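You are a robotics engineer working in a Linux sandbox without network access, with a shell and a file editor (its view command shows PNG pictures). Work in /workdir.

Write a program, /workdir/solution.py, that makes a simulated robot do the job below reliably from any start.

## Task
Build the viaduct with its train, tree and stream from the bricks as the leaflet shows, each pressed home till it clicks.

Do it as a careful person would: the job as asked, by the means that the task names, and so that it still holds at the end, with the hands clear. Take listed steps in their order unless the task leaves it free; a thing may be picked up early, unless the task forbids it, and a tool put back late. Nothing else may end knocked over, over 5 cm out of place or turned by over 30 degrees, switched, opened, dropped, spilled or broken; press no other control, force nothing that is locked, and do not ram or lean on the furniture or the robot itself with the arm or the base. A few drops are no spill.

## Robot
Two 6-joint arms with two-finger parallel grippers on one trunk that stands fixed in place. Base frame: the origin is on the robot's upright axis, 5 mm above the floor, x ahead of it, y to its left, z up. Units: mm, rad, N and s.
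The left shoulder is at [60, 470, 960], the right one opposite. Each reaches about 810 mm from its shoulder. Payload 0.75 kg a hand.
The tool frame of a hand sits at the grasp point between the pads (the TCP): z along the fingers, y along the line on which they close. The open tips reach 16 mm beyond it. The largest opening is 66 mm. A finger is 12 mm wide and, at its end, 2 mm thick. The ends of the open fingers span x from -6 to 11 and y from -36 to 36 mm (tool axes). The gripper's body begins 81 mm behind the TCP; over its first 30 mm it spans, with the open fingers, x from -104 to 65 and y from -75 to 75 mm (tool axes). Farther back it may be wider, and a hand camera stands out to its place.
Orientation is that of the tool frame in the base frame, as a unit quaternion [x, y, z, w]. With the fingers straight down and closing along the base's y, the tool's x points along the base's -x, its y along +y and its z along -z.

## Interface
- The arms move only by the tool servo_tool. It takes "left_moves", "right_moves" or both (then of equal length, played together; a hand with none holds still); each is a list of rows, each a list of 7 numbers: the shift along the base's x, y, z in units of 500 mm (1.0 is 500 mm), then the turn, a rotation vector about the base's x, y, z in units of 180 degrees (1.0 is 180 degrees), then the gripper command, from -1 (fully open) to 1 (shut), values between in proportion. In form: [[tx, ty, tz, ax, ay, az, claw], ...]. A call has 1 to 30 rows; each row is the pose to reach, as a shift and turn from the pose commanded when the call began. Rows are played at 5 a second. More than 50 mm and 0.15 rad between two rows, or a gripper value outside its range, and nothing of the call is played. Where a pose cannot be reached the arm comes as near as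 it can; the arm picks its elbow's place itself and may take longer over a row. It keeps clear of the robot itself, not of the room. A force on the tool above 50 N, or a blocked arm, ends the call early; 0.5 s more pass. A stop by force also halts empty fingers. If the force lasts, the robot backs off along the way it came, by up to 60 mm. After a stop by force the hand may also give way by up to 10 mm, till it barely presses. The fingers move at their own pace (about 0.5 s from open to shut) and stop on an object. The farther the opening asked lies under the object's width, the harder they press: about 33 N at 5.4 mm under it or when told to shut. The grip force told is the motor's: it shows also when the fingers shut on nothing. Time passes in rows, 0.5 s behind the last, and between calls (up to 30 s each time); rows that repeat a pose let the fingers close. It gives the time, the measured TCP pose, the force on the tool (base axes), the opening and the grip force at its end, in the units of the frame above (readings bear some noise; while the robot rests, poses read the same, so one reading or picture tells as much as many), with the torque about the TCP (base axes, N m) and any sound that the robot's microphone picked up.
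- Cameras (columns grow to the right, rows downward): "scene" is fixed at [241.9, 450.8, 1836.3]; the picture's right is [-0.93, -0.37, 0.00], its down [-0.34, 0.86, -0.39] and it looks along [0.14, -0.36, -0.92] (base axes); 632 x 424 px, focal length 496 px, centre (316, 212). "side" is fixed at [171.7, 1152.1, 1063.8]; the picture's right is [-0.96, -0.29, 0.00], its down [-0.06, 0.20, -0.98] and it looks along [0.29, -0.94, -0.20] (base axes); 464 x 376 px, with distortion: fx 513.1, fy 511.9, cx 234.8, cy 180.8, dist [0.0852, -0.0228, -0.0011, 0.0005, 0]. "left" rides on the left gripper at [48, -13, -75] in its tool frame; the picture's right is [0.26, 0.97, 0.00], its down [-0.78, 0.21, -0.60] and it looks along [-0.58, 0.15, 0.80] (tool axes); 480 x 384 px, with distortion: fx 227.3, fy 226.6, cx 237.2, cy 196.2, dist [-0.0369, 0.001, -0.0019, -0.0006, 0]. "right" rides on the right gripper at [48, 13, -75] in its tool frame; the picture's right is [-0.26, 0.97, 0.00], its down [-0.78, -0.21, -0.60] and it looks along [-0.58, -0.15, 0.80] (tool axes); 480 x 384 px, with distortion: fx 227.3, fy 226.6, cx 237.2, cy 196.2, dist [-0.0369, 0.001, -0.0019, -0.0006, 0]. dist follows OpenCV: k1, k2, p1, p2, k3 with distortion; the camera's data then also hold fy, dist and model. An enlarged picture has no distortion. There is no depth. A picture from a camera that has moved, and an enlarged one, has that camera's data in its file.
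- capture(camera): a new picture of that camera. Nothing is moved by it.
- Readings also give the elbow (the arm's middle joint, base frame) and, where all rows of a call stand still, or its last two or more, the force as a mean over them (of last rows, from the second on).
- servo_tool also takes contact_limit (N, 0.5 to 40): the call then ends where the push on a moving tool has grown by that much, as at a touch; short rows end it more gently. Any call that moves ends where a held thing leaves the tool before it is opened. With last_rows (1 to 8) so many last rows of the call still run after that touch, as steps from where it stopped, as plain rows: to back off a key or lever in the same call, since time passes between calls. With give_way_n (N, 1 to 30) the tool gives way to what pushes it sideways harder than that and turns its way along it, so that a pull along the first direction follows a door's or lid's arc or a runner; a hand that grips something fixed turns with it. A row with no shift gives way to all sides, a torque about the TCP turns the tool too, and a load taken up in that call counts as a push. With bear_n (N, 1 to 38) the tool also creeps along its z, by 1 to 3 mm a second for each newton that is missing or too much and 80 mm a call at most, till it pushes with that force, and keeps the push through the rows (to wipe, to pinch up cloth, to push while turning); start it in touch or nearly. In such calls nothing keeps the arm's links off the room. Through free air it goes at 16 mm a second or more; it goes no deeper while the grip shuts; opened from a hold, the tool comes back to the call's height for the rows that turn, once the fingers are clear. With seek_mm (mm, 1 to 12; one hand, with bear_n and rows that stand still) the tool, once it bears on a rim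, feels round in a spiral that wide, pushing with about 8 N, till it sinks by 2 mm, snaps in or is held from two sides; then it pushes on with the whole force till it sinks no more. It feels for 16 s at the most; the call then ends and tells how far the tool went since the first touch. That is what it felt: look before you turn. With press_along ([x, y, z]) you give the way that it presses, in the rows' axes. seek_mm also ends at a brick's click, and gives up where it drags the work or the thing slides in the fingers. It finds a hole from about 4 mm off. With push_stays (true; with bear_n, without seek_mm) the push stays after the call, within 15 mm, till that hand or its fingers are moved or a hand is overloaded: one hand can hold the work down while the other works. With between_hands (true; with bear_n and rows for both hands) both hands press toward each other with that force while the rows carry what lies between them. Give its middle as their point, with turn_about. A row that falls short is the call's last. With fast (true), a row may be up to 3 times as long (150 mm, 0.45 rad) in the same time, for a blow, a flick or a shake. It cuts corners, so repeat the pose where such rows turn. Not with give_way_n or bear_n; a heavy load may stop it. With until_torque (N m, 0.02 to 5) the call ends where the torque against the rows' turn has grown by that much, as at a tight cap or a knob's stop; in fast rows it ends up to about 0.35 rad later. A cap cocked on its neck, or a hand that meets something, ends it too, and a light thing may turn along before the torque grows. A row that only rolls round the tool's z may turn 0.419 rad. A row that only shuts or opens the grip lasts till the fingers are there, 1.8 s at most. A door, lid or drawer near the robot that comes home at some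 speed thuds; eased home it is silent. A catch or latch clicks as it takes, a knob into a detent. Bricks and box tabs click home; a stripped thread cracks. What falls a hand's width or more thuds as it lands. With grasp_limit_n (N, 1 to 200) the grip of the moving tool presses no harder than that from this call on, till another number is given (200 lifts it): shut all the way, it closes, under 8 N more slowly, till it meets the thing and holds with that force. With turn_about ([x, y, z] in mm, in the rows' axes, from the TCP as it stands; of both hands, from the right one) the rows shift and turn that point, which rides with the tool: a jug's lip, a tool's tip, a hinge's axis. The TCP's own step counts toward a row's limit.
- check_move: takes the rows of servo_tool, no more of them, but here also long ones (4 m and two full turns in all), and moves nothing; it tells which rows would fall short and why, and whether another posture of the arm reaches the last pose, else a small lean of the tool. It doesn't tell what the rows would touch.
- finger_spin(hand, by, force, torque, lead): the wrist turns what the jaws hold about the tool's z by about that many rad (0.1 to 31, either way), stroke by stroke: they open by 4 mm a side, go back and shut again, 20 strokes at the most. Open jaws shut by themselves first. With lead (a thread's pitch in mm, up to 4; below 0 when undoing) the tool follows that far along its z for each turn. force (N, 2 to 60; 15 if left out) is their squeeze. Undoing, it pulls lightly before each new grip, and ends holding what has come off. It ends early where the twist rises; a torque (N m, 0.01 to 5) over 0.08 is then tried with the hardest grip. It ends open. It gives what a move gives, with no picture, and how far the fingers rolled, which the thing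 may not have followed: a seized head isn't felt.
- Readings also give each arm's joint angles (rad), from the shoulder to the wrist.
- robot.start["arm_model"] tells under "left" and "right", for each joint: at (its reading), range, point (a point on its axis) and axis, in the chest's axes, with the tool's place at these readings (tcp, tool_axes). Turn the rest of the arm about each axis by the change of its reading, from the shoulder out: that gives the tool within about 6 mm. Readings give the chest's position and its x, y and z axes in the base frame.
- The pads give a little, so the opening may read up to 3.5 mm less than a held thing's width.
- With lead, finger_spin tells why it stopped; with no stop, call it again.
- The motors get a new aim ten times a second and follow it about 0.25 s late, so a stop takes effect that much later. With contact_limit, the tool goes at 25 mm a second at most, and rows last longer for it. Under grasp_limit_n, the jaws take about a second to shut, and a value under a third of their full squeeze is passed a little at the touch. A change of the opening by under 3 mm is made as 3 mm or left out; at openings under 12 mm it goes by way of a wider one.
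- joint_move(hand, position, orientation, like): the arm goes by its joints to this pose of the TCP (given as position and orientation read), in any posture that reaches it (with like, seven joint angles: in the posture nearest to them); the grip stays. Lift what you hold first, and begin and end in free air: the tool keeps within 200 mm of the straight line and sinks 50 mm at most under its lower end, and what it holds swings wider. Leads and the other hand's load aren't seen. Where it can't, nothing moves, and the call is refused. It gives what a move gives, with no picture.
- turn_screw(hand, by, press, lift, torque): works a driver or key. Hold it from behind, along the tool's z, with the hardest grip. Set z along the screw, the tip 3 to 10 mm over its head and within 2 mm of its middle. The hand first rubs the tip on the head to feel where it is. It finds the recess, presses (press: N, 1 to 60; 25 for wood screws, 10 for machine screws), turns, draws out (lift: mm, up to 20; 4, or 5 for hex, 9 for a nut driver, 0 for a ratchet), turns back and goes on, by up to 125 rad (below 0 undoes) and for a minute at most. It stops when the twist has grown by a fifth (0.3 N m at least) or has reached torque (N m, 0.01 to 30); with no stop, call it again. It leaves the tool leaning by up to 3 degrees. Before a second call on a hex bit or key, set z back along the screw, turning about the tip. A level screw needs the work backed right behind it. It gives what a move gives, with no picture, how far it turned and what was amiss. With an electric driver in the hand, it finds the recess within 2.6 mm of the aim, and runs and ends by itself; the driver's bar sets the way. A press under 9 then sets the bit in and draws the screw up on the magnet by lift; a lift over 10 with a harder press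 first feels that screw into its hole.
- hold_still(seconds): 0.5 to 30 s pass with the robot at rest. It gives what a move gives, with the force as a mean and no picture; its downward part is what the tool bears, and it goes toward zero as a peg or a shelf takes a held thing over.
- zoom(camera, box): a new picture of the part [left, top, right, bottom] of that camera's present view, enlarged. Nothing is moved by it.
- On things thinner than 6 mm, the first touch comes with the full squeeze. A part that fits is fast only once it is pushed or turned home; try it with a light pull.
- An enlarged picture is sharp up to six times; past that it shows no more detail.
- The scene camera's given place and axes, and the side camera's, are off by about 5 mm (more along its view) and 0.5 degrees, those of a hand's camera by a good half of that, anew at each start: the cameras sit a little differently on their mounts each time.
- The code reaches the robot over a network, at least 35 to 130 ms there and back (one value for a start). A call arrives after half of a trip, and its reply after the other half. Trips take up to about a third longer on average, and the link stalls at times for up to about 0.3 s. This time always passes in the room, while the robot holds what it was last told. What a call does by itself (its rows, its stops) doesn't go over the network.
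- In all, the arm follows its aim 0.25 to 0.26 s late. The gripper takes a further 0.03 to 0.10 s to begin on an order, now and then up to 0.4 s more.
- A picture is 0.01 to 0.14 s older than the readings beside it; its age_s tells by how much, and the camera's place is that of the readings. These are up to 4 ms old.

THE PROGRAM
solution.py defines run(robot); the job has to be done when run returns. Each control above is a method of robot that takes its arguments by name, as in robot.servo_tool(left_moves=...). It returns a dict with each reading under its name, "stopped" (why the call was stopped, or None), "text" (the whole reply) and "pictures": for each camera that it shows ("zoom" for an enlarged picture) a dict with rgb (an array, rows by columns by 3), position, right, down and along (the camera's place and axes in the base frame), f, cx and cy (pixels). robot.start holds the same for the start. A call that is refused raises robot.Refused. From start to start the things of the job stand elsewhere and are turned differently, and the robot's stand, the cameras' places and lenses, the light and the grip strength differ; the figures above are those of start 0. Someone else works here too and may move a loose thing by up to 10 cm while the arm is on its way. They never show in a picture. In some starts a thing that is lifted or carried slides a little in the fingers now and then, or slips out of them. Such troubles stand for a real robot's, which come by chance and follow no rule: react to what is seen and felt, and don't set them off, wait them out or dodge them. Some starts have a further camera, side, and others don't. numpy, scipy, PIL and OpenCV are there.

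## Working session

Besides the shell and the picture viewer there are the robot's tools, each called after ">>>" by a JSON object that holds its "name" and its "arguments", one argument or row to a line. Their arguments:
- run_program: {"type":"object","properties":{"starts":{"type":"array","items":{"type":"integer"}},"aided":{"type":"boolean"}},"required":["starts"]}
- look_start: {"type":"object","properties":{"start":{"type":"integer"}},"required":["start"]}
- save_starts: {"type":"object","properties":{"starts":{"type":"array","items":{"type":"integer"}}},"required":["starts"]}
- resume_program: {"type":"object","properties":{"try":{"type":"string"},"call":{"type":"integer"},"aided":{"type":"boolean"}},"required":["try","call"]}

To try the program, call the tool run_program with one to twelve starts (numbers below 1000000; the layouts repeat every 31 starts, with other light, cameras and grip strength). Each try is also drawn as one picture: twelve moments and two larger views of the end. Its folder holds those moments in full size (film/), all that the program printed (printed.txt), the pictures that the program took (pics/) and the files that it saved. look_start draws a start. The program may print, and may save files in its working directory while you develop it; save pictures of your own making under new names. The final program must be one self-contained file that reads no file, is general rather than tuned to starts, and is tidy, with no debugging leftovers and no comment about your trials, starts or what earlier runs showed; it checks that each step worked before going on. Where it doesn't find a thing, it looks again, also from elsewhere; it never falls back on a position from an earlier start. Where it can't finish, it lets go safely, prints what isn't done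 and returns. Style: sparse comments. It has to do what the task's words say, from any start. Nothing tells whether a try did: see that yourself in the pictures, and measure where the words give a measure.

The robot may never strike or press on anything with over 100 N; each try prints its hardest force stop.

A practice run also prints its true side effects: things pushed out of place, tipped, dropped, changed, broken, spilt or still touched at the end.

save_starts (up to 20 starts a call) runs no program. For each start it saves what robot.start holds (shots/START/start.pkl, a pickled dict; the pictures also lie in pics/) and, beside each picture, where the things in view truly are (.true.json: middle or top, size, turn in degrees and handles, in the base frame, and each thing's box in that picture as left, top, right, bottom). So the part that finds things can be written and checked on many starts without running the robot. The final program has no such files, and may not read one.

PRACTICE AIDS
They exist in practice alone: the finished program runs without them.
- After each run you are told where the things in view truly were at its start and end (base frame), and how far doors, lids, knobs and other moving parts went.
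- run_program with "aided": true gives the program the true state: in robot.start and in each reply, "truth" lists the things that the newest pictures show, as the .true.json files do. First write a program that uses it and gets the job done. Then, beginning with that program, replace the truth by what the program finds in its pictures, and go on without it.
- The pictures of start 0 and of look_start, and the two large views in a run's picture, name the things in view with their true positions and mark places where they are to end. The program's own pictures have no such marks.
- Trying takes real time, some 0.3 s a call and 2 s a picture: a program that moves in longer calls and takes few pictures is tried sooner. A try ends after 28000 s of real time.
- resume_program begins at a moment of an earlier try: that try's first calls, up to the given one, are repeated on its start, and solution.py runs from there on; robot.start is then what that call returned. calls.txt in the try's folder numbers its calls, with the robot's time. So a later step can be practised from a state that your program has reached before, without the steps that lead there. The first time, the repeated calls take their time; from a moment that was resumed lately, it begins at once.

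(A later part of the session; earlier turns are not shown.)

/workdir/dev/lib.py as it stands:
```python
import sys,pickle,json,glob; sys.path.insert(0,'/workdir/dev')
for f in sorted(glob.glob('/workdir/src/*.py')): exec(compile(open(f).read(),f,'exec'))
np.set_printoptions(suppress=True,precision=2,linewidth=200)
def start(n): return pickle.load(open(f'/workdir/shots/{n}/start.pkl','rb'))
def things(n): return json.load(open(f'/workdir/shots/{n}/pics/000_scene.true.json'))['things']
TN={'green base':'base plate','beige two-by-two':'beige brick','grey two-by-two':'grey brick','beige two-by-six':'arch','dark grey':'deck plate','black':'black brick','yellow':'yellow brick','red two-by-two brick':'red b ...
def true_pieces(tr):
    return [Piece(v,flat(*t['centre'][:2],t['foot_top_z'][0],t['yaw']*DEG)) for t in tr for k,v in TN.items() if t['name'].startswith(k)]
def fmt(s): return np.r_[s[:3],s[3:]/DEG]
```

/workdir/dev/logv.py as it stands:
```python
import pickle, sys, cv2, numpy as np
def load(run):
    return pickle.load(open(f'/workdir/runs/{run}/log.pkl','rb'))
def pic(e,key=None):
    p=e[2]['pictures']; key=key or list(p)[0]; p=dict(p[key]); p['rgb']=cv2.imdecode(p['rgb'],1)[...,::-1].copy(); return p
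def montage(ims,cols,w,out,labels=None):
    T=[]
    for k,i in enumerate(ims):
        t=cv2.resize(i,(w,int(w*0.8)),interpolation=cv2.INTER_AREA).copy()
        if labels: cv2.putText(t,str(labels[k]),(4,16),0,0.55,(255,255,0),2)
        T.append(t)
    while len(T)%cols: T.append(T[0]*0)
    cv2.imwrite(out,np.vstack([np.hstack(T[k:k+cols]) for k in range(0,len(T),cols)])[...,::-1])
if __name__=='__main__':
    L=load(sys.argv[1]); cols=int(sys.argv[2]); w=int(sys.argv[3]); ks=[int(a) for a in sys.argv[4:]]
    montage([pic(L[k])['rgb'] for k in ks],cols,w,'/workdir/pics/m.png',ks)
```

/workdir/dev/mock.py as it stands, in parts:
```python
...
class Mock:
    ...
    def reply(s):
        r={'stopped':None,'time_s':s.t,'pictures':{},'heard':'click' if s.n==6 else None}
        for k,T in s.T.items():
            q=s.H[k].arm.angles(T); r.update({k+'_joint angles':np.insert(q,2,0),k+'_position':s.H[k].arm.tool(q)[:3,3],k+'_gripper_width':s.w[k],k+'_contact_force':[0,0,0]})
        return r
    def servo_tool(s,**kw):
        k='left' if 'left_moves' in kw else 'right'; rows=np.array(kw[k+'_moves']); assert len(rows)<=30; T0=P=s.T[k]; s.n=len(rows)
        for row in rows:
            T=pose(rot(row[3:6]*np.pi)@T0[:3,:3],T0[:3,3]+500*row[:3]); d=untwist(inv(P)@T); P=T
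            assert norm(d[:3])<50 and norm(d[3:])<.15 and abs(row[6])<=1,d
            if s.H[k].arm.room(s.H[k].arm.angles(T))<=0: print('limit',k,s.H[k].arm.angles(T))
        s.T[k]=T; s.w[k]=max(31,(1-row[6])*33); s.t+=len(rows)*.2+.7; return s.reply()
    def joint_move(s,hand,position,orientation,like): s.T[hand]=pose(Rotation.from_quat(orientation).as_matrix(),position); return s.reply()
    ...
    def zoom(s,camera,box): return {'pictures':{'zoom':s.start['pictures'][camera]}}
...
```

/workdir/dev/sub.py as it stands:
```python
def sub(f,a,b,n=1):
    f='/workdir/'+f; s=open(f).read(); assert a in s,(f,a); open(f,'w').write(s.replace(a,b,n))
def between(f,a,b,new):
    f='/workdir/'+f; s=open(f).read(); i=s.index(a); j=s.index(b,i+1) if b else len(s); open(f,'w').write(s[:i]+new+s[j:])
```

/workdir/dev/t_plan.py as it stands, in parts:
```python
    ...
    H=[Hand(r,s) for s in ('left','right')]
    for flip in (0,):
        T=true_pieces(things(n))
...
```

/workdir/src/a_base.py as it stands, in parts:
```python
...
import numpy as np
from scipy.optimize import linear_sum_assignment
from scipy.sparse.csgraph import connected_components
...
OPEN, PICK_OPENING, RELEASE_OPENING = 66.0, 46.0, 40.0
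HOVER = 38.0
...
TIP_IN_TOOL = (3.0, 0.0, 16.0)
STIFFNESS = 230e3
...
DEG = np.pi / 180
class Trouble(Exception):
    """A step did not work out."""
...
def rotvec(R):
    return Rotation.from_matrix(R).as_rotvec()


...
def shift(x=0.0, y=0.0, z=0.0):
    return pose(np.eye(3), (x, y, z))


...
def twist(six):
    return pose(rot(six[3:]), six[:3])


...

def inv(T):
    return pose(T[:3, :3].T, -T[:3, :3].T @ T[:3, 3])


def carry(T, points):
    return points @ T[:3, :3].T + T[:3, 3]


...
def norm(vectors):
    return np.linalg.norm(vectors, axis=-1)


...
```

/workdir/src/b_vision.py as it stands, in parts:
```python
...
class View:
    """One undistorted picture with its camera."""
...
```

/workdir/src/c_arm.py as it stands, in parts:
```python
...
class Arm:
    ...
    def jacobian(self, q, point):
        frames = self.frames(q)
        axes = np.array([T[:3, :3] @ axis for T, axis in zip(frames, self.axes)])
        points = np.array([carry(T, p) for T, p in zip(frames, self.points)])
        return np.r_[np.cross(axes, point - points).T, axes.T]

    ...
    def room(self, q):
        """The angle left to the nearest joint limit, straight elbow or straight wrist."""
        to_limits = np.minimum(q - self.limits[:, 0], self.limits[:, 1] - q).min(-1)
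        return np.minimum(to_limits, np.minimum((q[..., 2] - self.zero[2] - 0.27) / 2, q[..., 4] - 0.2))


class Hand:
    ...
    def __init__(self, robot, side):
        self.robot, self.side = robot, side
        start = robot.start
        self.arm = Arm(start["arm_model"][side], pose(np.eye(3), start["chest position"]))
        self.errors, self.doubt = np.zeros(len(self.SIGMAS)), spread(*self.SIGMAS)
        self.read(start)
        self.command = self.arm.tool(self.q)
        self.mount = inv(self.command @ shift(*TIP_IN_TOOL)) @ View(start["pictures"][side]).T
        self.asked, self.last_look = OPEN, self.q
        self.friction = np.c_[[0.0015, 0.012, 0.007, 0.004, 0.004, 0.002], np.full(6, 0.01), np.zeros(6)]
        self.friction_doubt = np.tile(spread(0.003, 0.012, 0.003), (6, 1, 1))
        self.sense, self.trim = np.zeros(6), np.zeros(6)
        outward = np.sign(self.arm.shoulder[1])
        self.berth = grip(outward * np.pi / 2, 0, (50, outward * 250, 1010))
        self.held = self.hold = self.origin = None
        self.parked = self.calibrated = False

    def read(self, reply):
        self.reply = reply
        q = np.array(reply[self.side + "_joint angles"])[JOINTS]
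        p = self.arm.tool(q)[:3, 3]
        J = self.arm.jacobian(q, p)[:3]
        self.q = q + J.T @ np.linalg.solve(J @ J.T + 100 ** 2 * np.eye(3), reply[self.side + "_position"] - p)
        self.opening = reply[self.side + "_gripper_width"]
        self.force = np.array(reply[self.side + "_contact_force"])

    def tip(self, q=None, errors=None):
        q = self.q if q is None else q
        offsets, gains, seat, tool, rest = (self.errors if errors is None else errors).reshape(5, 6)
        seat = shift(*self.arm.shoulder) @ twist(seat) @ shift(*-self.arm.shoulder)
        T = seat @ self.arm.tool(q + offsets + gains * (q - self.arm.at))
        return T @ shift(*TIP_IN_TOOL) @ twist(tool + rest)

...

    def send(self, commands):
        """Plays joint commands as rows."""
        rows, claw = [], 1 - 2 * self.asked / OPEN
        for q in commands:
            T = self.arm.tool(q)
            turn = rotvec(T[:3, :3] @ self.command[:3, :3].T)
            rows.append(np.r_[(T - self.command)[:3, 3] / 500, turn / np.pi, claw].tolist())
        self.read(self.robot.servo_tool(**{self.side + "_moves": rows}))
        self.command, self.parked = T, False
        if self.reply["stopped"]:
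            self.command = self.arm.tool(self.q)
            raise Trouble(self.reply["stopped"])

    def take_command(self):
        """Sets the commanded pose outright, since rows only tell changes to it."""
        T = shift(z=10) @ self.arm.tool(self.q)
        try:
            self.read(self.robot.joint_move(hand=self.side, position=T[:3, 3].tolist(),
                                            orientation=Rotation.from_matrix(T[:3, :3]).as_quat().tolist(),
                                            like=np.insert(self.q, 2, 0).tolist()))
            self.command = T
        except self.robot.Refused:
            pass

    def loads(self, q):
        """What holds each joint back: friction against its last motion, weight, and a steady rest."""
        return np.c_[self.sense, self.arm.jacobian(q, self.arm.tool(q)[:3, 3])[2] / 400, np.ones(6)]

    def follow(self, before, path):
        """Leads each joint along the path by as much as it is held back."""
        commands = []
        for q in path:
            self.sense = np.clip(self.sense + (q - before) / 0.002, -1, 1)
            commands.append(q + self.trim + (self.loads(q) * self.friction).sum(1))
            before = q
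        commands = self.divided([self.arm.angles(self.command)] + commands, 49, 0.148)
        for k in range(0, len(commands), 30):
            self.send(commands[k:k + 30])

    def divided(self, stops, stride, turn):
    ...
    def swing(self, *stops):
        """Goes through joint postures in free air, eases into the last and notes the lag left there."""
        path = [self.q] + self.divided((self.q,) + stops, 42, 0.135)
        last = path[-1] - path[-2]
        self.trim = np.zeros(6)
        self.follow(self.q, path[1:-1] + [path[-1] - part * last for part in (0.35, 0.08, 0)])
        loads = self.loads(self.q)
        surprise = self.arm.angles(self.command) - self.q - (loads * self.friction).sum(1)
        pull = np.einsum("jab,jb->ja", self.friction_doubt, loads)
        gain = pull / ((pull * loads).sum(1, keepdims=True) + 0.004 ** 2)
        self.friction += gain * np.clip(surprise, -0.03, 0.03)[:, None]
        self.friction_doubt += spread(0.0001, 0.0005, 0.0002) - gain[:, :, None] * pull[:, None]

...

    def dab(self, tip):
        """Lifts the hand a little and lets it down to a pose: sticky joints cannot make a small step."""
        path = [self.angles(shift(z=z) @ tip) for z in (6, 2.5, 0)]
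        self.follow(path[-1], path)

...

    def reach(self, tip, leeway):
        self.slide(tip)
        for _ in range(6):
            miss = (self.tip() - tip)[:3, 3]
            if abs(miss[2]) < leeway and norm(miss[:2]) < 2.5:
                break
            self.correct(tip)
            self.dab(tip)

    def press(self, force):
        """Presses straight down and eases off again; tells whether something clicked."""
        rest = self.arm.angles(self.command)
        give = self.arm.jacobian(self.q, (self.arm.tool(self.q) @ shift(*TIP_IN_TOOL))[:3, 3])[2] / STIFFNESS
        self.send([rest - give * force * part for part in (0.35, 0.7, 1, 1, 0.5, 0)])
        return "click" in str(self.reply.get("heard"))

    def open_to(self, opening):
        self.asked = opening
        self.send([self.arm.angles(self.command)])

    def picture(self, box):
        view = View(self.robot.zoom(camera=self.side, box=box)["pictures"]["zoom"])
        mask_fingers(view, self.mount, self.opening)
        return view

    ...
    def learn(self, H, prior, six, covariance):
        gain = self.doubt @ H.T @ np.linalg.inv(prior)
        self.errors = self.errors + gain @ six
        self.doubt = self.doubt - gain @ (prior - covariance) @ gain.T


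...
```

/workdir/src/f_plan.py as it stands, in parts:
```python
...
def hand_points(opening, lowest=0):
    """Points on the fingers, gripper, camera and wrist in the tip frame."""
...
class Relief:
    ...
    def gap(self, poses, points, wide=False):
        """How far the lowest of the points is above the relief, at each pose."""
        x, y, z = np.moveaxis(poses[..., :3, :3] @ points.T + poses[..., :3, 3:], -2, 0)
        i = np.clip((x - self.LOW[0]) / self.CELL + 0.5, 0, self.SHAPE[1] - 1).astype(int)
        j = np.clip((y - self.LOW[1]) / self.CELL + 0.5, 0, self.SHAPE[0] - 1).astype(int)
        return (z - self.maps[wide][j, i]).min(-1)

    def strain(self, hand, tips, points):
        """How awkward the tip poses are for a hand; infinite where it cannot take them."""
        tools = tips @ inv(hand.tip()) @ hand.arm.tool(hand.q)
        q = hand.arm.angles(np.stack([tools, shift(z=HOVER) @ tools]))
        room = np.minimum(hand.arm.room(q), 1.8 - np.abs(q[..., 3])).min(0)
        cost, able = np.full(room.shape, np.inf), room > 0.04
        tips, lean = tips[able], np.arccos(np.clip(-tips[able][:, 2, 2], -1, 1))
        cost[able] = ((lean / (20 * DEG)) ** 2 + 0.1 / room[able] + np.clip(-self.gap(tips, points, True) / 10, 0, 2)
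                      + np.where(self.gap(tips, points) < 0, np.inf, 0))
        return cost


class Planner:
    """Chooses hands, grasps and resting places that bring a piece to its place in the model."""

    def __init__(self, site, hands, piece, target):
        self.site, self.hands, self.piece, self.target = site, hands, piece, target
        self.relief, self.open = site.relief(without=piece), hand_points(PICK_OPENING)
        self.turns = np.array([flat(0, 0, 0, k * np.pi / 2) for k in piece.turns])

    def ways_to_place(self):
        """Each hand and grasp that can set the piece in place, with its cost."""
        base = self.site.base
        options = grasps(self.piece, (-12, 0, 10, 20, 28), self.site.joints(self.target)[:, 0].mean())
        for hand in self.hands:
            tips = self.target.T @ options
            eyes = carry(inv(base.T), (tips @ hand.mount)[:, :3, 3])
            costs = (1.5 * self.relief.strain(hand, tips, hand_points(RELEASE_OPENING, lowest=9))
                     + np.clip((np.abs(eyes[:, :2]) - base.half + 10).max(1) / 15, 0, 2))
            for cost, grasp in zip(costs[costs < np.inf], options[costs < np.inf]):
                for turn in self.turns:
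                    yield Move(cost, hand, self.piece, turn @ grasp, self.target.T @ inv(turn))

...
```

```bash
cd /workdir && cat > /tmp/a.py <<'EOF'
exec(open('/workdir/dev/lib.py').read())
np.set_printoptions(precision=1)
rec=pickle.load(open('runs/016_start0/rec.pkl','rb'))
for k in range(0,len(rec),9):
    R=rec[k:k+9]; side,name,a=R[0][:3]; c=np.array([r[4] for r in R]); q=np.array([r[5] for r in R]); p=np.array([r[6] for r in R]); J=R[0][8][:3]
    js={'wrist':[3,4],'j1':[0],'j2':[1],'j3':[2]}[name]
    d=np.linalg.lstsq(J[:,js],(p-p.mean(0)).T,rcond=None)[0].T; res=norm(p-p.mean(0)-d@J[:,js].T); qa=q[:,js].mean(0)+d
    print(side,name,a,'res',res.max().round(2),'others sd',q.std(0)*1e3)
    for i,j in enumerate(js): print('    j%d lead'%(j+1),(c[:,j]-qa[:,i])*1e3,' cmd',(c[:,j]-c[:,j].mean())*1e3)
    if name=='wrist': print('    j6 lead',(c-q)[:,5]*1e3,' cmd',(c[:,5]-c[:,5].mean())*1e3)
EOF
python3 /tmp/a.py | sed 's/  */ /g'
```

```text
left wrist 12 res 0.18 others sd [0.6 0.3 0.3 3. 3.1 3.5]
 j4 lead [ 5.6 6.4 5.2 2.3 4.1 2.3 2.8 -2.9 -1.3] cmd [ 2.9 -2.6 -0. -1.1 -1.1 1.9 -2.4 0.3 2. ]
 j5 lead [ 2.9 4.2 -4.7 0.1 1.5 7.8 -0.3 0.6 -0.6] cmd [-0.7 2. -1.7 0.4 -1.6 1.1 1.3 0.5 -1.4]
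 j6 lead [ 4.6 3.3 -1.5 -3.1 -1.1 5.6 0.2 4.6 2.9] cmd [-1.9 -1.2 -2. 1.5 1.4 1.1 0.7 0.1 0.4]
left wrist 20 res 1.0 others sd [0.5 0.2 2.1 2.6 3.8 3.1]
 j4 lead [ 4.7 4.5 6.7 2.5 -0.1 5.8 3.8 7.1 1.5] cmd [ 2.5 1.6 3.1 -2.6 -1.2 -1.7 -2.7 1.7 -0.7]
 j5 lead [-8.6 -6. 7.9 1.9 6.9 5.6 3.1 2.2 -3.9] cmd [ 1.8 1.6 -2.5 0.6 1.2 -1.2 -1.9 0.5 -0.2]
 j6 lead [-1.1 1.7 -2. 0.6 6.3 -2. -2.4 0.6 -0.8] cmd [ 0.3 -0.8 0.4 3. -1.2 -0.6 0. 0.1 -1.3]
left wrist 32 res 0.91 others sd [0.4 0.2 2.5 2.4 4.6 3.8]
 j4 lead [ 3.3 3.5 1.3 4.2 4.7 10. 4.6 6.3 9.3] cmd [-2.8 -0.7 -1.1 -1.4 1.3 -0.3 1.4 1.8 1.8]
 j5 lead [-0.1 6.5 2.6 2. -7.4 4.4 1. -1.7 -3.1] cmd [-0.8 1.6 0.3 -0.5 1.2 -1.1 0.8 -1.6 -0. ]
 j6 lead [-0.4 4.8 9.3 3.5 1.6 -1.1 3. 0.5 1.9] cmd [ 1.2 -0.6 -1.2 0.1 2.1 -2.6 -2.5 1. 2.5]
left j1 8 res 1.08 others sd [3.1 0.3 1.7 1.2 2. 2.8]
 j1 lead [1.7 0.2 1.3 3.5 3.4 5. 6.8 4.8 4.8] cmd [ 0.8 -1.7 -0.6 1.6 3.1 -0.7 -2.2 2.2 -2.5]
left j1 16 res 1.26 others sd [2.4 0.3 1.5 0.6 0.8 2.3]
 j1 lead [3.2 4.9 4.5 3.6 6.1 3.5 3.9 1.7 3.2] cmd [-1.8 -1.1 -1.8 3.7 -1.3 -0.3 0.5 -0.7 2.9]
left j2 34 res 0.78 others sd [0.4 2.8 1.9 0.9 3.6 2.1]
 j2 lead [-10. -4.1 -3.9 -6.8 -4.6 -2.5 -3.5 -7.1 -4.9] cmd [-0.7 0.7 0.6 1.1 2.6 0.3 -0.3 -1.6 -2.7]
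left j3 28 res 0.69 others sd [0.9 0.3 4.3 1.1 2.9 2.9]
 j3 lead [ 5.4 -1.4 3.9 0. -2.4 1.1 -4.8 -1.1 6.1] cmd [ 0.4 1.4 1.4 -0.5 -1.8 -1.2 1.5 -0.8 -0.2]
right wrist 12 res 0.76 others sd [0.6 0.1 1.7 2.9 2. 1.9]
 j4 lead [ 2.2 6.1 7.6 -1.5 1.3 -1.9 8.1 -0.6 3.1] cmd [ 2.5 0.5 2.7 -1.5 -1.9 -2.2 1.2 1. -2.3]
 j5 lead [ 5.6 0.4 -0.8 2.9 5.4 8. 8.5 9.6 9.4] cmd [ 1.7 -1.7 -0.8 2.5 -1.3 0.5 2. -1.4 -1.5]
 j6 lead [6.4 1.1 3.3 7.3 4.8 5.7 0.8 6.6 8. ] cmd [ 3.3 -2. -0.8 3.2 0.6 -2.4 -2.3 0.5 -0.1]
right wrist 20 res 1.04 others sd [0.2 0.2 2.6 2.5 4. 2.9]
 j4 lead [ 7.7 5.2 7.7 2.3 2.4 4.8 -1.2 3.3 5.6] cmd [ 0.7 0.6 2.8 1.8 -1.7 1.6 -1.1 -2.1 -2.6]
 j5 lead [ 2.8 6.9 4.4 5.8 2.1 12.4 5.6 14. 1.1] cmd [ 1.5 -0.3 1.4 -1.9 0.6 2.1 0. -1.5 -2. ]
 j6 lead [ 1.7 6.3 -0.2 7.7 2.9 3.1 6.3 8.2 3.2] cmd [-1.6 -1.9 -1.4 -0.6 -0.4 1.8 2.1 -0. 1.9]
right wrist 32 res 1.3 others sd [0.3 0.2 2. 1.9 3.5 3.7]
 j4 lead [1.5 3.1 1.2 4.3 4.6 5.5 5. 1.5 3.8] cmd [-0.2 2.2 -3.2 1.1 -1.5 -0.5 -0.8 0.3 2.6]
 j5 lead [-0.8 8.3 -0. 8.9 10. 10. 2.3 9.2 5.9] cmd [-0.7 2.4 -1.9 -0.7 1.3 -0. 0.7 1.5 -2.6]
 j6 lead [12.8 2.3 8. 4. 1.7 3.7 1.5 9.3 3.5] cmd [ 2.1 -2.3 1.3 -2.6 0.1 2.1 -0.2 -2.4 1.8]
right j1 8 res 1.03 others sd [2.2 0.3 0.3 0.1 3.3 1.3]
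 j1 lead [2.6 0.5 1.6 3.5 3.7 4.2 3.5 2.1 2.7] cmd [ 1.9 1.1 -2.6 -2.6 -0.6 -1.1 0.7 1.5 1.7]
right j1 16 res 0.26 others sd [2.5 0.1 0.5 0.3 0.7 0.5]
 j1 lead [2.7 5.1 4.2 3.9 6.3 4.5 2.2 3.9 1.9] cmd [ 2.2 -1.3 -0.6 2.5 -2.1 1.9 -1.4 -1.4 0.2]
right j2 34 res 1.06 others sd [0.6 5.8 2.8 0.6 3.3 0.9]
 j2 lead [-12. -11.3 -8. -10. -8. 0.7 0.2 3.9 0.1] cmd [ 1.7 1.2 1.2 -1.9 -0.8 1.7 -2. 1. -2. ]
right j3 28 res 0.76 others sd [1. 0.3 4.7 2.1 2.7 3.2]
 j3 lead [ -6.1 -3.6 1.8 -2.5 -10.1 -6.7 -5.8 1.4 -0.2] cmd [-2.9 1.7 -2.1 2.1 1.4 -1. 0.4 1.8 -1.5]
```

```bash
cd /workdir; cat > dev/calls.py <<'EOF'
import sys; sys.path.insert(0,'/workdir/dev')
from logv import *
L=load(sys.argv[1]); K0=int(sys.argv[4]) if len(sys.argv)>4 else 0
for k in range(int(sys.argv[2]),int(sys.argv[3])+1):
    e=L[k-K0]; r=e[2]
    if e[0]=='servo_tool':
        s='left' if 'left_moves' in e[1] else 'right'
        print(k,s,len(e[1][s+'_moves']),r[s+'_position'],'F',r[s+'_contact_force'],'w',r[s+'_gripper_width'],r[s+'_finger_force'],r.get('heard') or '',(r['stopped'] or '')[:60],'%.1fs'%e[3])
EOF
python3 dev/calls.py 015_start0 39 53; python3 dev/calls.py 015_start3 137 150; cut -c1-130 runs/015_start0/trace.txt | sed 's/  */ /g' | grep -v " off " | tail -22 | head -16
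```

```text
40 left 3 [474.7, 236.1, 773.2] F [-4.3, 1.7, 5.5] w 30.4 32.8   4.0s
42 left 6 [475.0, 236.0, 770.0] F [-1.5, -0.7, 7.9] w 30.4 32.6   9.1s
44 left 1 [475.0, 236.0, 770.0] F [-1.7, 0.9, 1.2] w 40.5 0.0   3.3s
45 left 3 [476.9, 235.1, 806.9] F [1.3, 0.2, -2.9] w 40.5 0.1   1.0s
46 left 3 [474.0, 237.5, 789.3] F [1.4, -0.6, 1.9] w 0.0 23.3   1.0s
47 left 2 [474.1, 238.0, 781.5] F [-3.7, 2.2, 8.0] w 0.0 23.1 click  2.3s
48 left 6 [474.2, 238.0, 781.5] F [1.8, -1.2, 9.3] w 0.0 23.0   7.7s
49 left 3 [475.0, 237.5, 810.0] F [1.2, -0.4, -2.6] w 0.0 22.9   2.9s
50 left 3 [473.7, 236.2, 790.3] F [0.1, 0.0, 1.8] w 0.0 23.2   1.0s
51 left 2 [473.9, 235.7, 781.5] F [0.6, -0.7, 1.7] w 0.0 23.4   1.1s
52 left 6 [474.4, 235.5, 781.6] F [-3.3, 1.3, 8.0] w 0.0 23.1   8.6s
53 left 3 [475.5, 236.4, 808.2] F [0.5, -0.2, -3.4] w 0.0 23.1   2.7s
137 left 3 [400.0, 256.6, 801.1] F [0.0, 0.2, 4.3] w 30.3 32.4   3.1s
139 left 6 [395.9, 256.7, 794.8] F [1.5, -2.3, -0.2] w 30.7 31.5   11.8s
141 left 1 [395.9, 256.7, 794.8] F [1.1, -0.6, -0.8] w 40.7 0.1   3.6s
142 left 3 [394.2, 257.2, 832.2] F [-0.9, -0.1, -2.6] w 40.7 0.1   2.5s
143 left 3 [384.2, 257.1, 811.7] F [1.5, 0.2, 1.7] w 0.0 21.9   1.0s
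144 left 2 [383.9, 254.8, 805.1] F [-0.2, 0.1, 11.0] w 0.0 21.7 click  2.2s
145 left 6 [380.3, 253.3, 805.1] F [-2.4, 0.2, 11.0] w 0.0 21.4   8.8s
146 left 3 [384.5, 257.9, 832.3] F [1.3, -0.9, -3.0] w 0.0 21.2   4.5s
147 left 3 [384.7, 257.5, 812.9] F [1.4, -0.2, 2.7] w 0.0 21.2   2.7s
148 left 2 [383.2, 255.1, 805.3] F [-1.3, -0.5, 9.1] w 0.0 21.2   2.5s
149 left 6 [378.5, 253.6, 804.8] F [-1.2, 0.2, 11.7] w 0.0 0.1  stopped in row 4 (left hand): the force on the tool passed i 7.6s
150 left 3 [383.1, 250.8, 847.6] F [0.9, 0.6, -3.5] w 0.0 0.1   3.4s
#389 == ('grey brick', 1, 4, 19.2, 0) t=398 real=794
#389 drag left grey brick cost 1.3 [558. 239.] 25 lean 5 -> [540. 264. 731.]
#391 sight grey brick [ 2.5 1.7 -0.3] hand [-0.1 -0.3 0.3]
#392 reach [-0.2 -1.2 1.8]
#395 == ('grey brick', 1, 4, 19.2, 0) t=408 real=816
#395 drag left grey brick cost 1.1 [541. 261.] 25 lean -0 -> [538. 291. 731.]
#397 sight grey brick [ 0.2 0.7 -1.8] hand [ 0.1 -0.4 -0.2]
#398 reach [-0.4 0.2 0.2]
#401 == ('grey brick', 1, 4, 19.2, 0) t=417 real=842
#401 drag left grey brick cost 1.1 [539. 287.] 25 lean -0 -> [511. 297. 731.]
#403 sight grey brick [-0.1 1.2 -0.8] hand [ 0.1 -0.2 0.1]
#404 reach [-1.4 -0.5 -0.4]
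#407 == ('grey brick', 1, 4, 19.2, 0) t=427 real=862
#407 drag left grey brick cost 1.0 [515. 295.] 25 lean -0 -> [503. 323. 731.]
#409 sight grey brick [ 0.9 0.1 -0.1] hand [-0.3 -0.1 -0.4]
#410 reach [ 0.3 -0.5 -0.6]
```

```bash
cd /workdir
python3 - <<'EOF'
import sys; sys.path.insert(0,'dev')
from sub import *
from logv import load
L=load('015_start0'); print([k for k in L[25][2]][:8])
between('src/a_base.py',"def inv(T):","def carry","")
sub('src/a_base.py',"from scipy.optimize","from numpy.linalg import inv\nfrom scipy.optimize")
import re
for f in ('b_vision','c_arm'):
    s=open(f'src/{f}.py').read().replace('np.linalg.inv(','inv('); open(f'src/{f}.py','w').write(s)
f='src/c_arm.py'
sub(f,"np.minimum((q[..., 2] - self.zero[2] - 0.27) / 2, q[..., 4] - 0.2))","np.minimum((q[..., 2] - self.zero[2] - 0.3) / 2.5, q[..., 4] - 0.2))")
sub(f,"""        self.command = self.arm.tool(self.q)
        self.mount = inv(self.command @ shift(*TIP_IN_TOOL)) @ View(start["pictures"][side]).T
        self.asked, self.last_look = OPEN, self.q
""","""        self.mount = inv(self.tip()) @ View(start["pictures"][side]).T
        self.command, self.asked, self.last_look = self.q, OPEN, self.q
""")
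sub(f,"self.parked = self.calibrated = False","self.parked = self.calibrated = self.clicked = False")
sub(f,"""        self.force = np.array(reply[self.side + "_contact_force"])
""","""        self.force = np.array(reply[self.side + "_contact_force"])
        heard = str(reply.get("heard"))
        if "click" in heard or "pop" in heard:
            self.clicked = heard.rfind("click") > heard.rfind("pop")
""")
between(f,"    def tip(self","    def send(",'''    def flaws(self, errors):
        offsets, gains, seat, tool, rest = errors.reshape(5, 6)
        seat = shift(*self.arm.shoulder) @ twist(seat) @ shift(*-self.arm.shoulder)
        return offsets - gains * self.arm.at, 1 + gains, seat, shift(*TIP_IN_TOOL) @ twist(tool + rest)

    def tip(self, q=None, errors=None):
        offsets, gains, seat, fingers = self.flaws(self.errors if errors is None else errors)
        return seat @ self.arm.tool(offsets + gains * (self.q if q is None else q)) @ fingers

    def angles(self, tips):
        offsets, gains, seat, fingers = self.flaws(self.errors)
        return (self.arm.angles(inv(seat) @ tips @ inv(fingers)) - offsets) / gains

''')
between(f,"    def send(","    def loads(",'''    def send(self, commands):
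        """Plays joint commands as rows."""
        rows, start = [], self.arm.tool(self.command)
        for q in commands:
            T = self.arm.tool(q)
            turn = rotvec(T[:3, :3] @ start[:3, :3].T)
            rows.append(np.r_[(T - start)[:3, 3] / 500, turn / np.pi, 1 - 2 * self.asked / OPEN].tolist())
        self.read(self.robot.servo_tool(**{self.side + "_moves": rows}))
        self.command, self.parked = commands[-1], False
        if self.reply["stopped"]:
            self.command = self.q
            raise Trouble(self.reply["stopped"])

    def take_command(self):
        """Sets the commanded pose outright, since rows only tell changes to it."""
        q = self.angles(shift(z=15) @ self.tip())
        T = self.arm.tool(q)
        try:
            self.read(self.robot.joint_move(hand=self.side, position=T[:3, 3].tolist(),
                                            orientation=Rotation.from_matrix(T[:3, :3]).as_quat().tolist(),
                                            like=np.insert(q, 2, 0).tolist()))
            self.command = q
        except self.robot.Refused:
            pass

''')
sub(f,"self.divided([self.arm.angles(self.command)] + commands","self.divided([self.command] + commands")
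sub(f,"surprise = self.arm.angles(self.command) - self.q","surprise = self.command - self.q")
sub(f,"self.send([self.arm.angles(self.command)])","self.send([self.command])")
between(f,"    def dab(","    def reach(",'''    def nearest(self, tip):
        """Joint angles for a pose close by, with the wrist making up for a small lag of the first joint."""
        step = self.angles(tip) - self.angles(self.tip())
        lag = step[0] if abs(step[0]) < 0.005 else 0
        J = self.arm.jacobian(self.q, carry(tip, np.array([0, 0, 6]))) * np.c_[[1, 1, 1, 10, 10, 60]]
        return self.q + step + lag * np.r_[-1, np.linalg.pinv(J[:, 1:]) @ J[:, 0]]

    def dab(self, tip):
        """Lifts the hand a little and lets it down to a pose: sticky joints cannot make a small step."""
        path = [self.nearest(shift(z=z) @ tip) for z in (6, 2.5, 0)]
        self.follow(path[-1], path)

    def correct(self, tip):
        self.trim = np.clip(self.trim + 0.5 * (self.nearest(tip) - self.q), -0.025, 0.025)

''')
between(f,"    def press(","    def open_to(",'''    def press(self, force):
        """Presses straight down and eases off again."""
        give = self.arm.jacobian(self.q, (self.arm.tool(self.q) @ shift(*TIP_IN_TOOL))[:3, 3])[2] / STIFFNESS
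        self.send([self.command - give * force * part for part in (0.4, 0.8, 1, 1, 0)])

''')
sub(f,'''        view = View(self.robot.zoom(camera=self.side, box=box)["pictures"]["zoom"])
''','''        self.read(self.robot.zoom(camera=self.side, box=box))
        view = View(self.reply["pictures"]["zoom"])
''')
f='src/f_plan.py'
between(f,"    def strain(","class Planner",'''    def strain(self, hand, tips, points, least_room=0.04):
        """How awkward the tip poses are for a hand; infinite where it cannot take them."""
        q = hand.angles(np.stack([tips, shift(z=HOVER) @ tips]))
        room = np.minimum(hand.arm.room(q), 1.8 - np.abs(q[..., 3])).min(0)
        cost, able = np.full(room.shape, np.inf), room > least_room
        tips, lean = tips[able], np.arccos(np.clip(-tips[able][:, 2, 2], -1, 1))
        cost[able] = ((lean / (20 * DEG)) ** 2 + (2 * least_room / room[able]) ** 2
                      + np.clip(-self.gap(tips, points, True) / 10, 0, 2)
                      + np.where(self.gap(tips, points) < 0, np.inf, 0))
        return cost


''')
sub(f,"hand_points(RELEASE_OPENING, lowest=9))","hand_points(RELEASE_OPENING, lowest=9), 0.1)")
sub(f,"(-12, 0, 10, 20, 28)","(-22, -12, 0, 10, 20, 28, 35)")
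EOF
sed -i 's/for flip in (0,):/for flip in (0,1):/' dev/t_plan.py; timeout 550 python3 dev/t_plan.py > /tmp/plan.txt; grep "XXX\|NONE" /tmp/plan.txt | cut -c1-200; python3 - <<'EOF'
import re
for l in open('/tmp/plan.txt'):
    print(l.split()[0],l.split()[1],' '.join(re.findall(r'\(.*?\)',l)[1:]),end=' | ')
EOF
```

```text
['stopped', 'text', '1.43 times; it has an f, cx and cy of its own', 'truth', 'pictures']
0 1 [434. 136.] 77 l1.1 Rr8.1 Rr8.1 l1.1 l0.8 l1.2 l3.2 Rr6.7 l0.9 l6.1 DRAGl3.5 l0.7 Rr8.4 Rr6.9 DRAGl3.0 (l0.5) (XXX) (l7.2) (l2.8) t 4/1.1
1 1 [414. 139.] 96 l1.7 Rr7.3 Rr7.3 l1.4 Rr7.9 Rr8.8 l1.2 Rr7.5 l0.9 l0.5 l1.3 l0.8 DRAGr3.6 Rr6.8 l2.2 (l0.4) (XXX) (l4.2) (l1.9) t 4/1.0
2 0 [403. 223.] -93 l0.2 l1.1 NONE l0.2 l0.5 l3.6 l0.3 Rr7.1 l0.2 l0.7 l3.7 l1.5 DRAGr4.8 Rl11.3 l2.2 (l0.3) (l9.7) (l4.0) (l1.6) t 3/1.4
2 1 [403. 223.] 87 l0.4 l1.1 NONE l0.4 l0.5 l3.5 l0.3 Rr7.0 l0.3 l0.6 l3.7 l1.6 DRAGl4.7 Rl11.2 l2.1 (l0.2) (l5.4) (l3.7) (l1.7) t 3/1.3
4 1 [395. 102.] 88 l1.5 Rr6.9 Rr6.7 l1.5 Rr6.9 l10.8 l3.6 Rr7.4 l1.1 l0.5 l0.6 l0.9 DRAGr2.6 Rr7.0 l5.8 (l0.5) (XXX) (l4.6) (l2.1) t 5/1.2
5 1 [402. 131.] 85 r2.5 l1.3 Rr7.8 l1.2 l1.1 Rr8.1 r6.0 DRAGr0.8 l0.7 l1.5 l2.2 l0.7 Rr6.9 Rr7.4 l2.2 (l0.4) (XXX) (l4.4) (l2.0) t 3/1.0
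6 0 [395. 207.] -108 l0.3 l0.4 Rr7.2 l1.1 l1.6 l5.5 l0.3 l4.0 l0.3 l0.3 l0.4 l0.3 DRAGr2.4 Rr6.6 l2.5 (l0.3) (XXX) (l5.5) (l1.8) t 2/1.2
7 1 [367.  49.] 84 r0.6 l1.3 Rr7.6 r2.1 l6.6 Rr9.4 r1.5 r5.5 l1.7 l0.7 l1.7 l1.6 r7.3 r3.6 l2.4 (l0.8) (XXX) (l5.6) (l2.5) t 3/1.2
8 1 [414. -39.] 77 r0.4 r3.3 l1.2 r1.4 r4.3 r8.7 r0.9 r2.4 l12.0 l5.3 Rl13.1 l10.4 r1.8 r1.5 l5.3 (r1.4) (r7.0) (XXX) (XXX) t 2/0.6
10 0 [331. 165.] -122 l0.3 l3.6 Rr8.4 l0.3 l1.1 r7.0 l2.4 DRAGr1.9 l0.3 l1.6 l3.0 l0.4 Rr6.6 Rr6.6 l2.2 (l0.3) (XXX) (XXX) (XXX) t 4/1.6
12 1 [412. 110.] 78 l1.2 Rr9.4 Rr9.7 l1.5 l3.1 DRAGl7.9 l1.4 Rr7.5 l0.9 l1.5 l0.6 l0.8 Rr11.2 Rr7.5 l10.9 (l0.5) (XXX) (l6.2) (l2.6) t 3/0.8
14 1 [455. 150.] 81 l1.4 l2.4 Rr6.6 l1.6 Rr6.9 Rl11.4 l0.7 Rr6.8 l1.0 l2.1 l2.3 l0.9 l3.0 Rr8.5 l2.4 (l0.6) (XXX) (l9.0) (l3.1) t 3/0.7
18 1 [336.  59.] 91 r1.3 l0.5 Rr7.4 r0.6 r4.1 l9.3 r1.6 r5.0 l1.4 l0.5 l0.8 l1.1 r3.8 r2.9 l2.3 (l0.5) (XXX) (l4.2) (l1.9) t 2/0.7
19 1 [359.  62.] 95 r0.7 l0.5 Rr8.7 r0.7 l3.5 l3.9 r1.7 r7.3 l1.5 l0.5 l1.8 l1.5 r4.5 r4.2 l4.8 (l0.6) (XXX) (l4.3) (l1.1) t 1/0.5
20 1 [370.  60.] 95 r0.8 l0.6 Rr8.7 l2.4 l3.4 Rr8.9 r1.8 r7.1 l1.8 l1.2 l3.5 l1.5 r4.8 r4.2 l3.8 (l0.6) (XXX) (l4.4) (l2.0) t 2/0.5
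21 1 [371.  99.] 77 r1.4 l1.1 Rr7.6 r1.5 l3.1 l4.3 r2.6 l2.8 l0.7 l1.2 l1.7 l0.6 Rr7.6 r6.4 l2.2 (l0.4) (XXX) (l4.6) (l2.1) t 3/1.2
23 1 [371.  91.] 91 r1.2 l0.4 Rr8.7 l1.5 r5.8 l6.1 r2.4 l2.2 l1.1 l0.4 l0.3 l6.8 r7.4 r6.1 l2.7 (l0.5) (XXX) (l4.2) (l1.1) t 3/1.2
24 1 [418.  10.] 80 r0.5 l1.8 r10.6 r1.3 l2.1 r10.2 r1.3 r5.0 l5.3 l3.2 Rl11.2 l4.7 r3.8 r2.7 l3.2 (l2.1) (XXX) (XXX) (XXX) t 1/0.3
27 1 [392.  99.] 79 l1.2 r6.5 Rr14.7 l1.5 l3.1 l3.3 l1.5 Rr7.5 l0.9 l0.5 DRAGl2.2 l0.8 Rr7.9 Rr7.3 l2.3 (l0.5) (XXX) (l5.2) (l2.3) t 4/1.2
28 1 [360.  62.] 86 r0.6 l0.5 Rr9.0 r0.9 l0.6 l2.3 r1.6 r8.4 l1.5 l0.5 l1.5 l1.3 r4.3 r3.8 l2.2 (l0.6) (XXX) (l4.6) (l2.1) t 1/0.4
29 1 [387.  40.] 77 r0.7 l0.8 l0.4 r0.7 l6.8 l9.7 r1.5 r6.0 l2.3 l0.9 l1.5 l2.9 r4.2 r3.7 l4.2 (l1.1) (XXX) (l12.7) (l6.6) t 2/0.8
30 0 [365. 285.] -74 l0.5 l1.1 l1.6 l0.4 l0.3 l3.7 l2.2 DRAGl4.6 l0.2 l2.3 l5.2 NONE l1.7 l6.5 l2.1 (l0.2) (l6.5) (l4.0) (l1.7) t 2/1.5
30 1 [365. 285.] 106 l0.3 l1.2 l1.6 l0.3 l0.3 l3.5 l2.3 DRAGl4.6 l0.2 l2.3 DRAGl6.9 NONE l1.6 l6.6 l2.0 (l0.2) (l5.0) (l4.0) (l1.5) t 2/1.5
0 0 (l6.1) (l3.9) (l1.6) | 0 1 (XXX) (l7.2) (l2.8) | 1 0 (l5.3) (l3.8) (l1.7) | 1 1 (XXX) (l4.2) (l1.9) | 2 0 (l9.7) (l4.0) (l1.6) | 2 1 (l5.4) (l3.7) (l1.7) | 3 0 (l5.8) (l3.8) (l0.8) | 3 1 (l5.6) (l3.9) (l0.9) | 4 0 (l5.3) (l3.8) (l1.7) | 4 1 (XXX) (l4.6) (l2.1) | 5 0 (l5.5) (l3.4) (l1.6) | 5 1 (XXX) (l4.4) (l2.0) | 6 0 (XXX) (l5.5) (l1.8) | 6 1 (l5.7) (l10.2) (l1.8) | 7 0 (l5.0) (l4.0) (l2.5) | 7 1 (XXX) (l5.6) (l2.5) | 8 0 (l5.3) (r3.9) (r1.7) | 8 1 (r7.0) (XXX) (XXX) | 9 0 (l8.1) (l3.9) (l3.8) | 9 1 (l5.0) (l3.9) (l1.5) | 10 0 (XXX) (XXX) (XXX) | 10 1 (l6.4) (l3.7) (l1.7) | 11 0 (l5.3) (l3.8) (l1.7) | 11 1 (l8.6) (l4.1) (l1.8) | 12 0 (l5.8) (l3.8) (l1.7) | 12 1 (XXX) (l6.2) (l2.6) | 13 0 (l5.3) (l3.9) (l1.7) | 13 1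 (r5.1) (r4.7) (r2.8) | 14 0 (l5.8) (l3.8) (l1.7) | 14 1 (XXX) (l9.0) (l3.1) | 15 0 (l5.0) (l4.5) (l1.8) | 15 1 (l5.0) (l4.3) (l2.0) | 16 0 (l5.4) (l3.8) (l1.6) | 16 1 (l8.4) (l4.2) (l1.9) | 17 0 (l5.3) (l3.8) (l1.6) | 17 1 (l8.1) (l4.2) (l1.8) | 18 0 (l5.0) (l3.9) (l1.9) | 18 1 (XXX) (l4.2) (l1.9) | 19 0 (l5.0) (l4.0) (l3.4) | 19 1 (XXX) (l4.3) (l1.1) | 20 0 (l5.0) (l4.1) (l2.0) | 20 1 (XXX) (l4.4) (l2.0) | 21 0 (l5.8) (l3.8) (l3.8) | 21 1 (XXX) (l4.6) (l2.1) | 22 0 (l5.5) (l3.8) (l3.7) | 22 1 (l5.2) (l3.8) (l1.6) | 23 0 (l5.1) (l3.9) (l1.0) | 23 1 (XXX) (l4.2) (l1.1) | 24 0 (l5.1) (r4.1) (r2.0) | 24 1 (XXX) (XXX) (XXX) | 25 0 (l5.8) (l3.8) (l3.8) | 25 1 (l5.1) (l3.8) (l1.5) | 26 0 (l5.1) (l3.8) (l1.7) | 26 1 (l7.8) (l4.1) (l1.8) | 27 0 (l5.5) (l3.8) (l1.7) | 27 1 (XXX) (l5.2) (l2.3) | 28 0 (l5.1) (l3.9) (l3.9) | 28 1 (XXX) (l4.6) (l2.1) | 29 0 (l5.1) (l4.0) (l2.0) | 29 1 (XXX) (l12.7) (l6.6) | 30 0 (l6.5) (l4.0) (l1.7) | 30 1 (l5.0) (l4.0) (l1.5) | 
```

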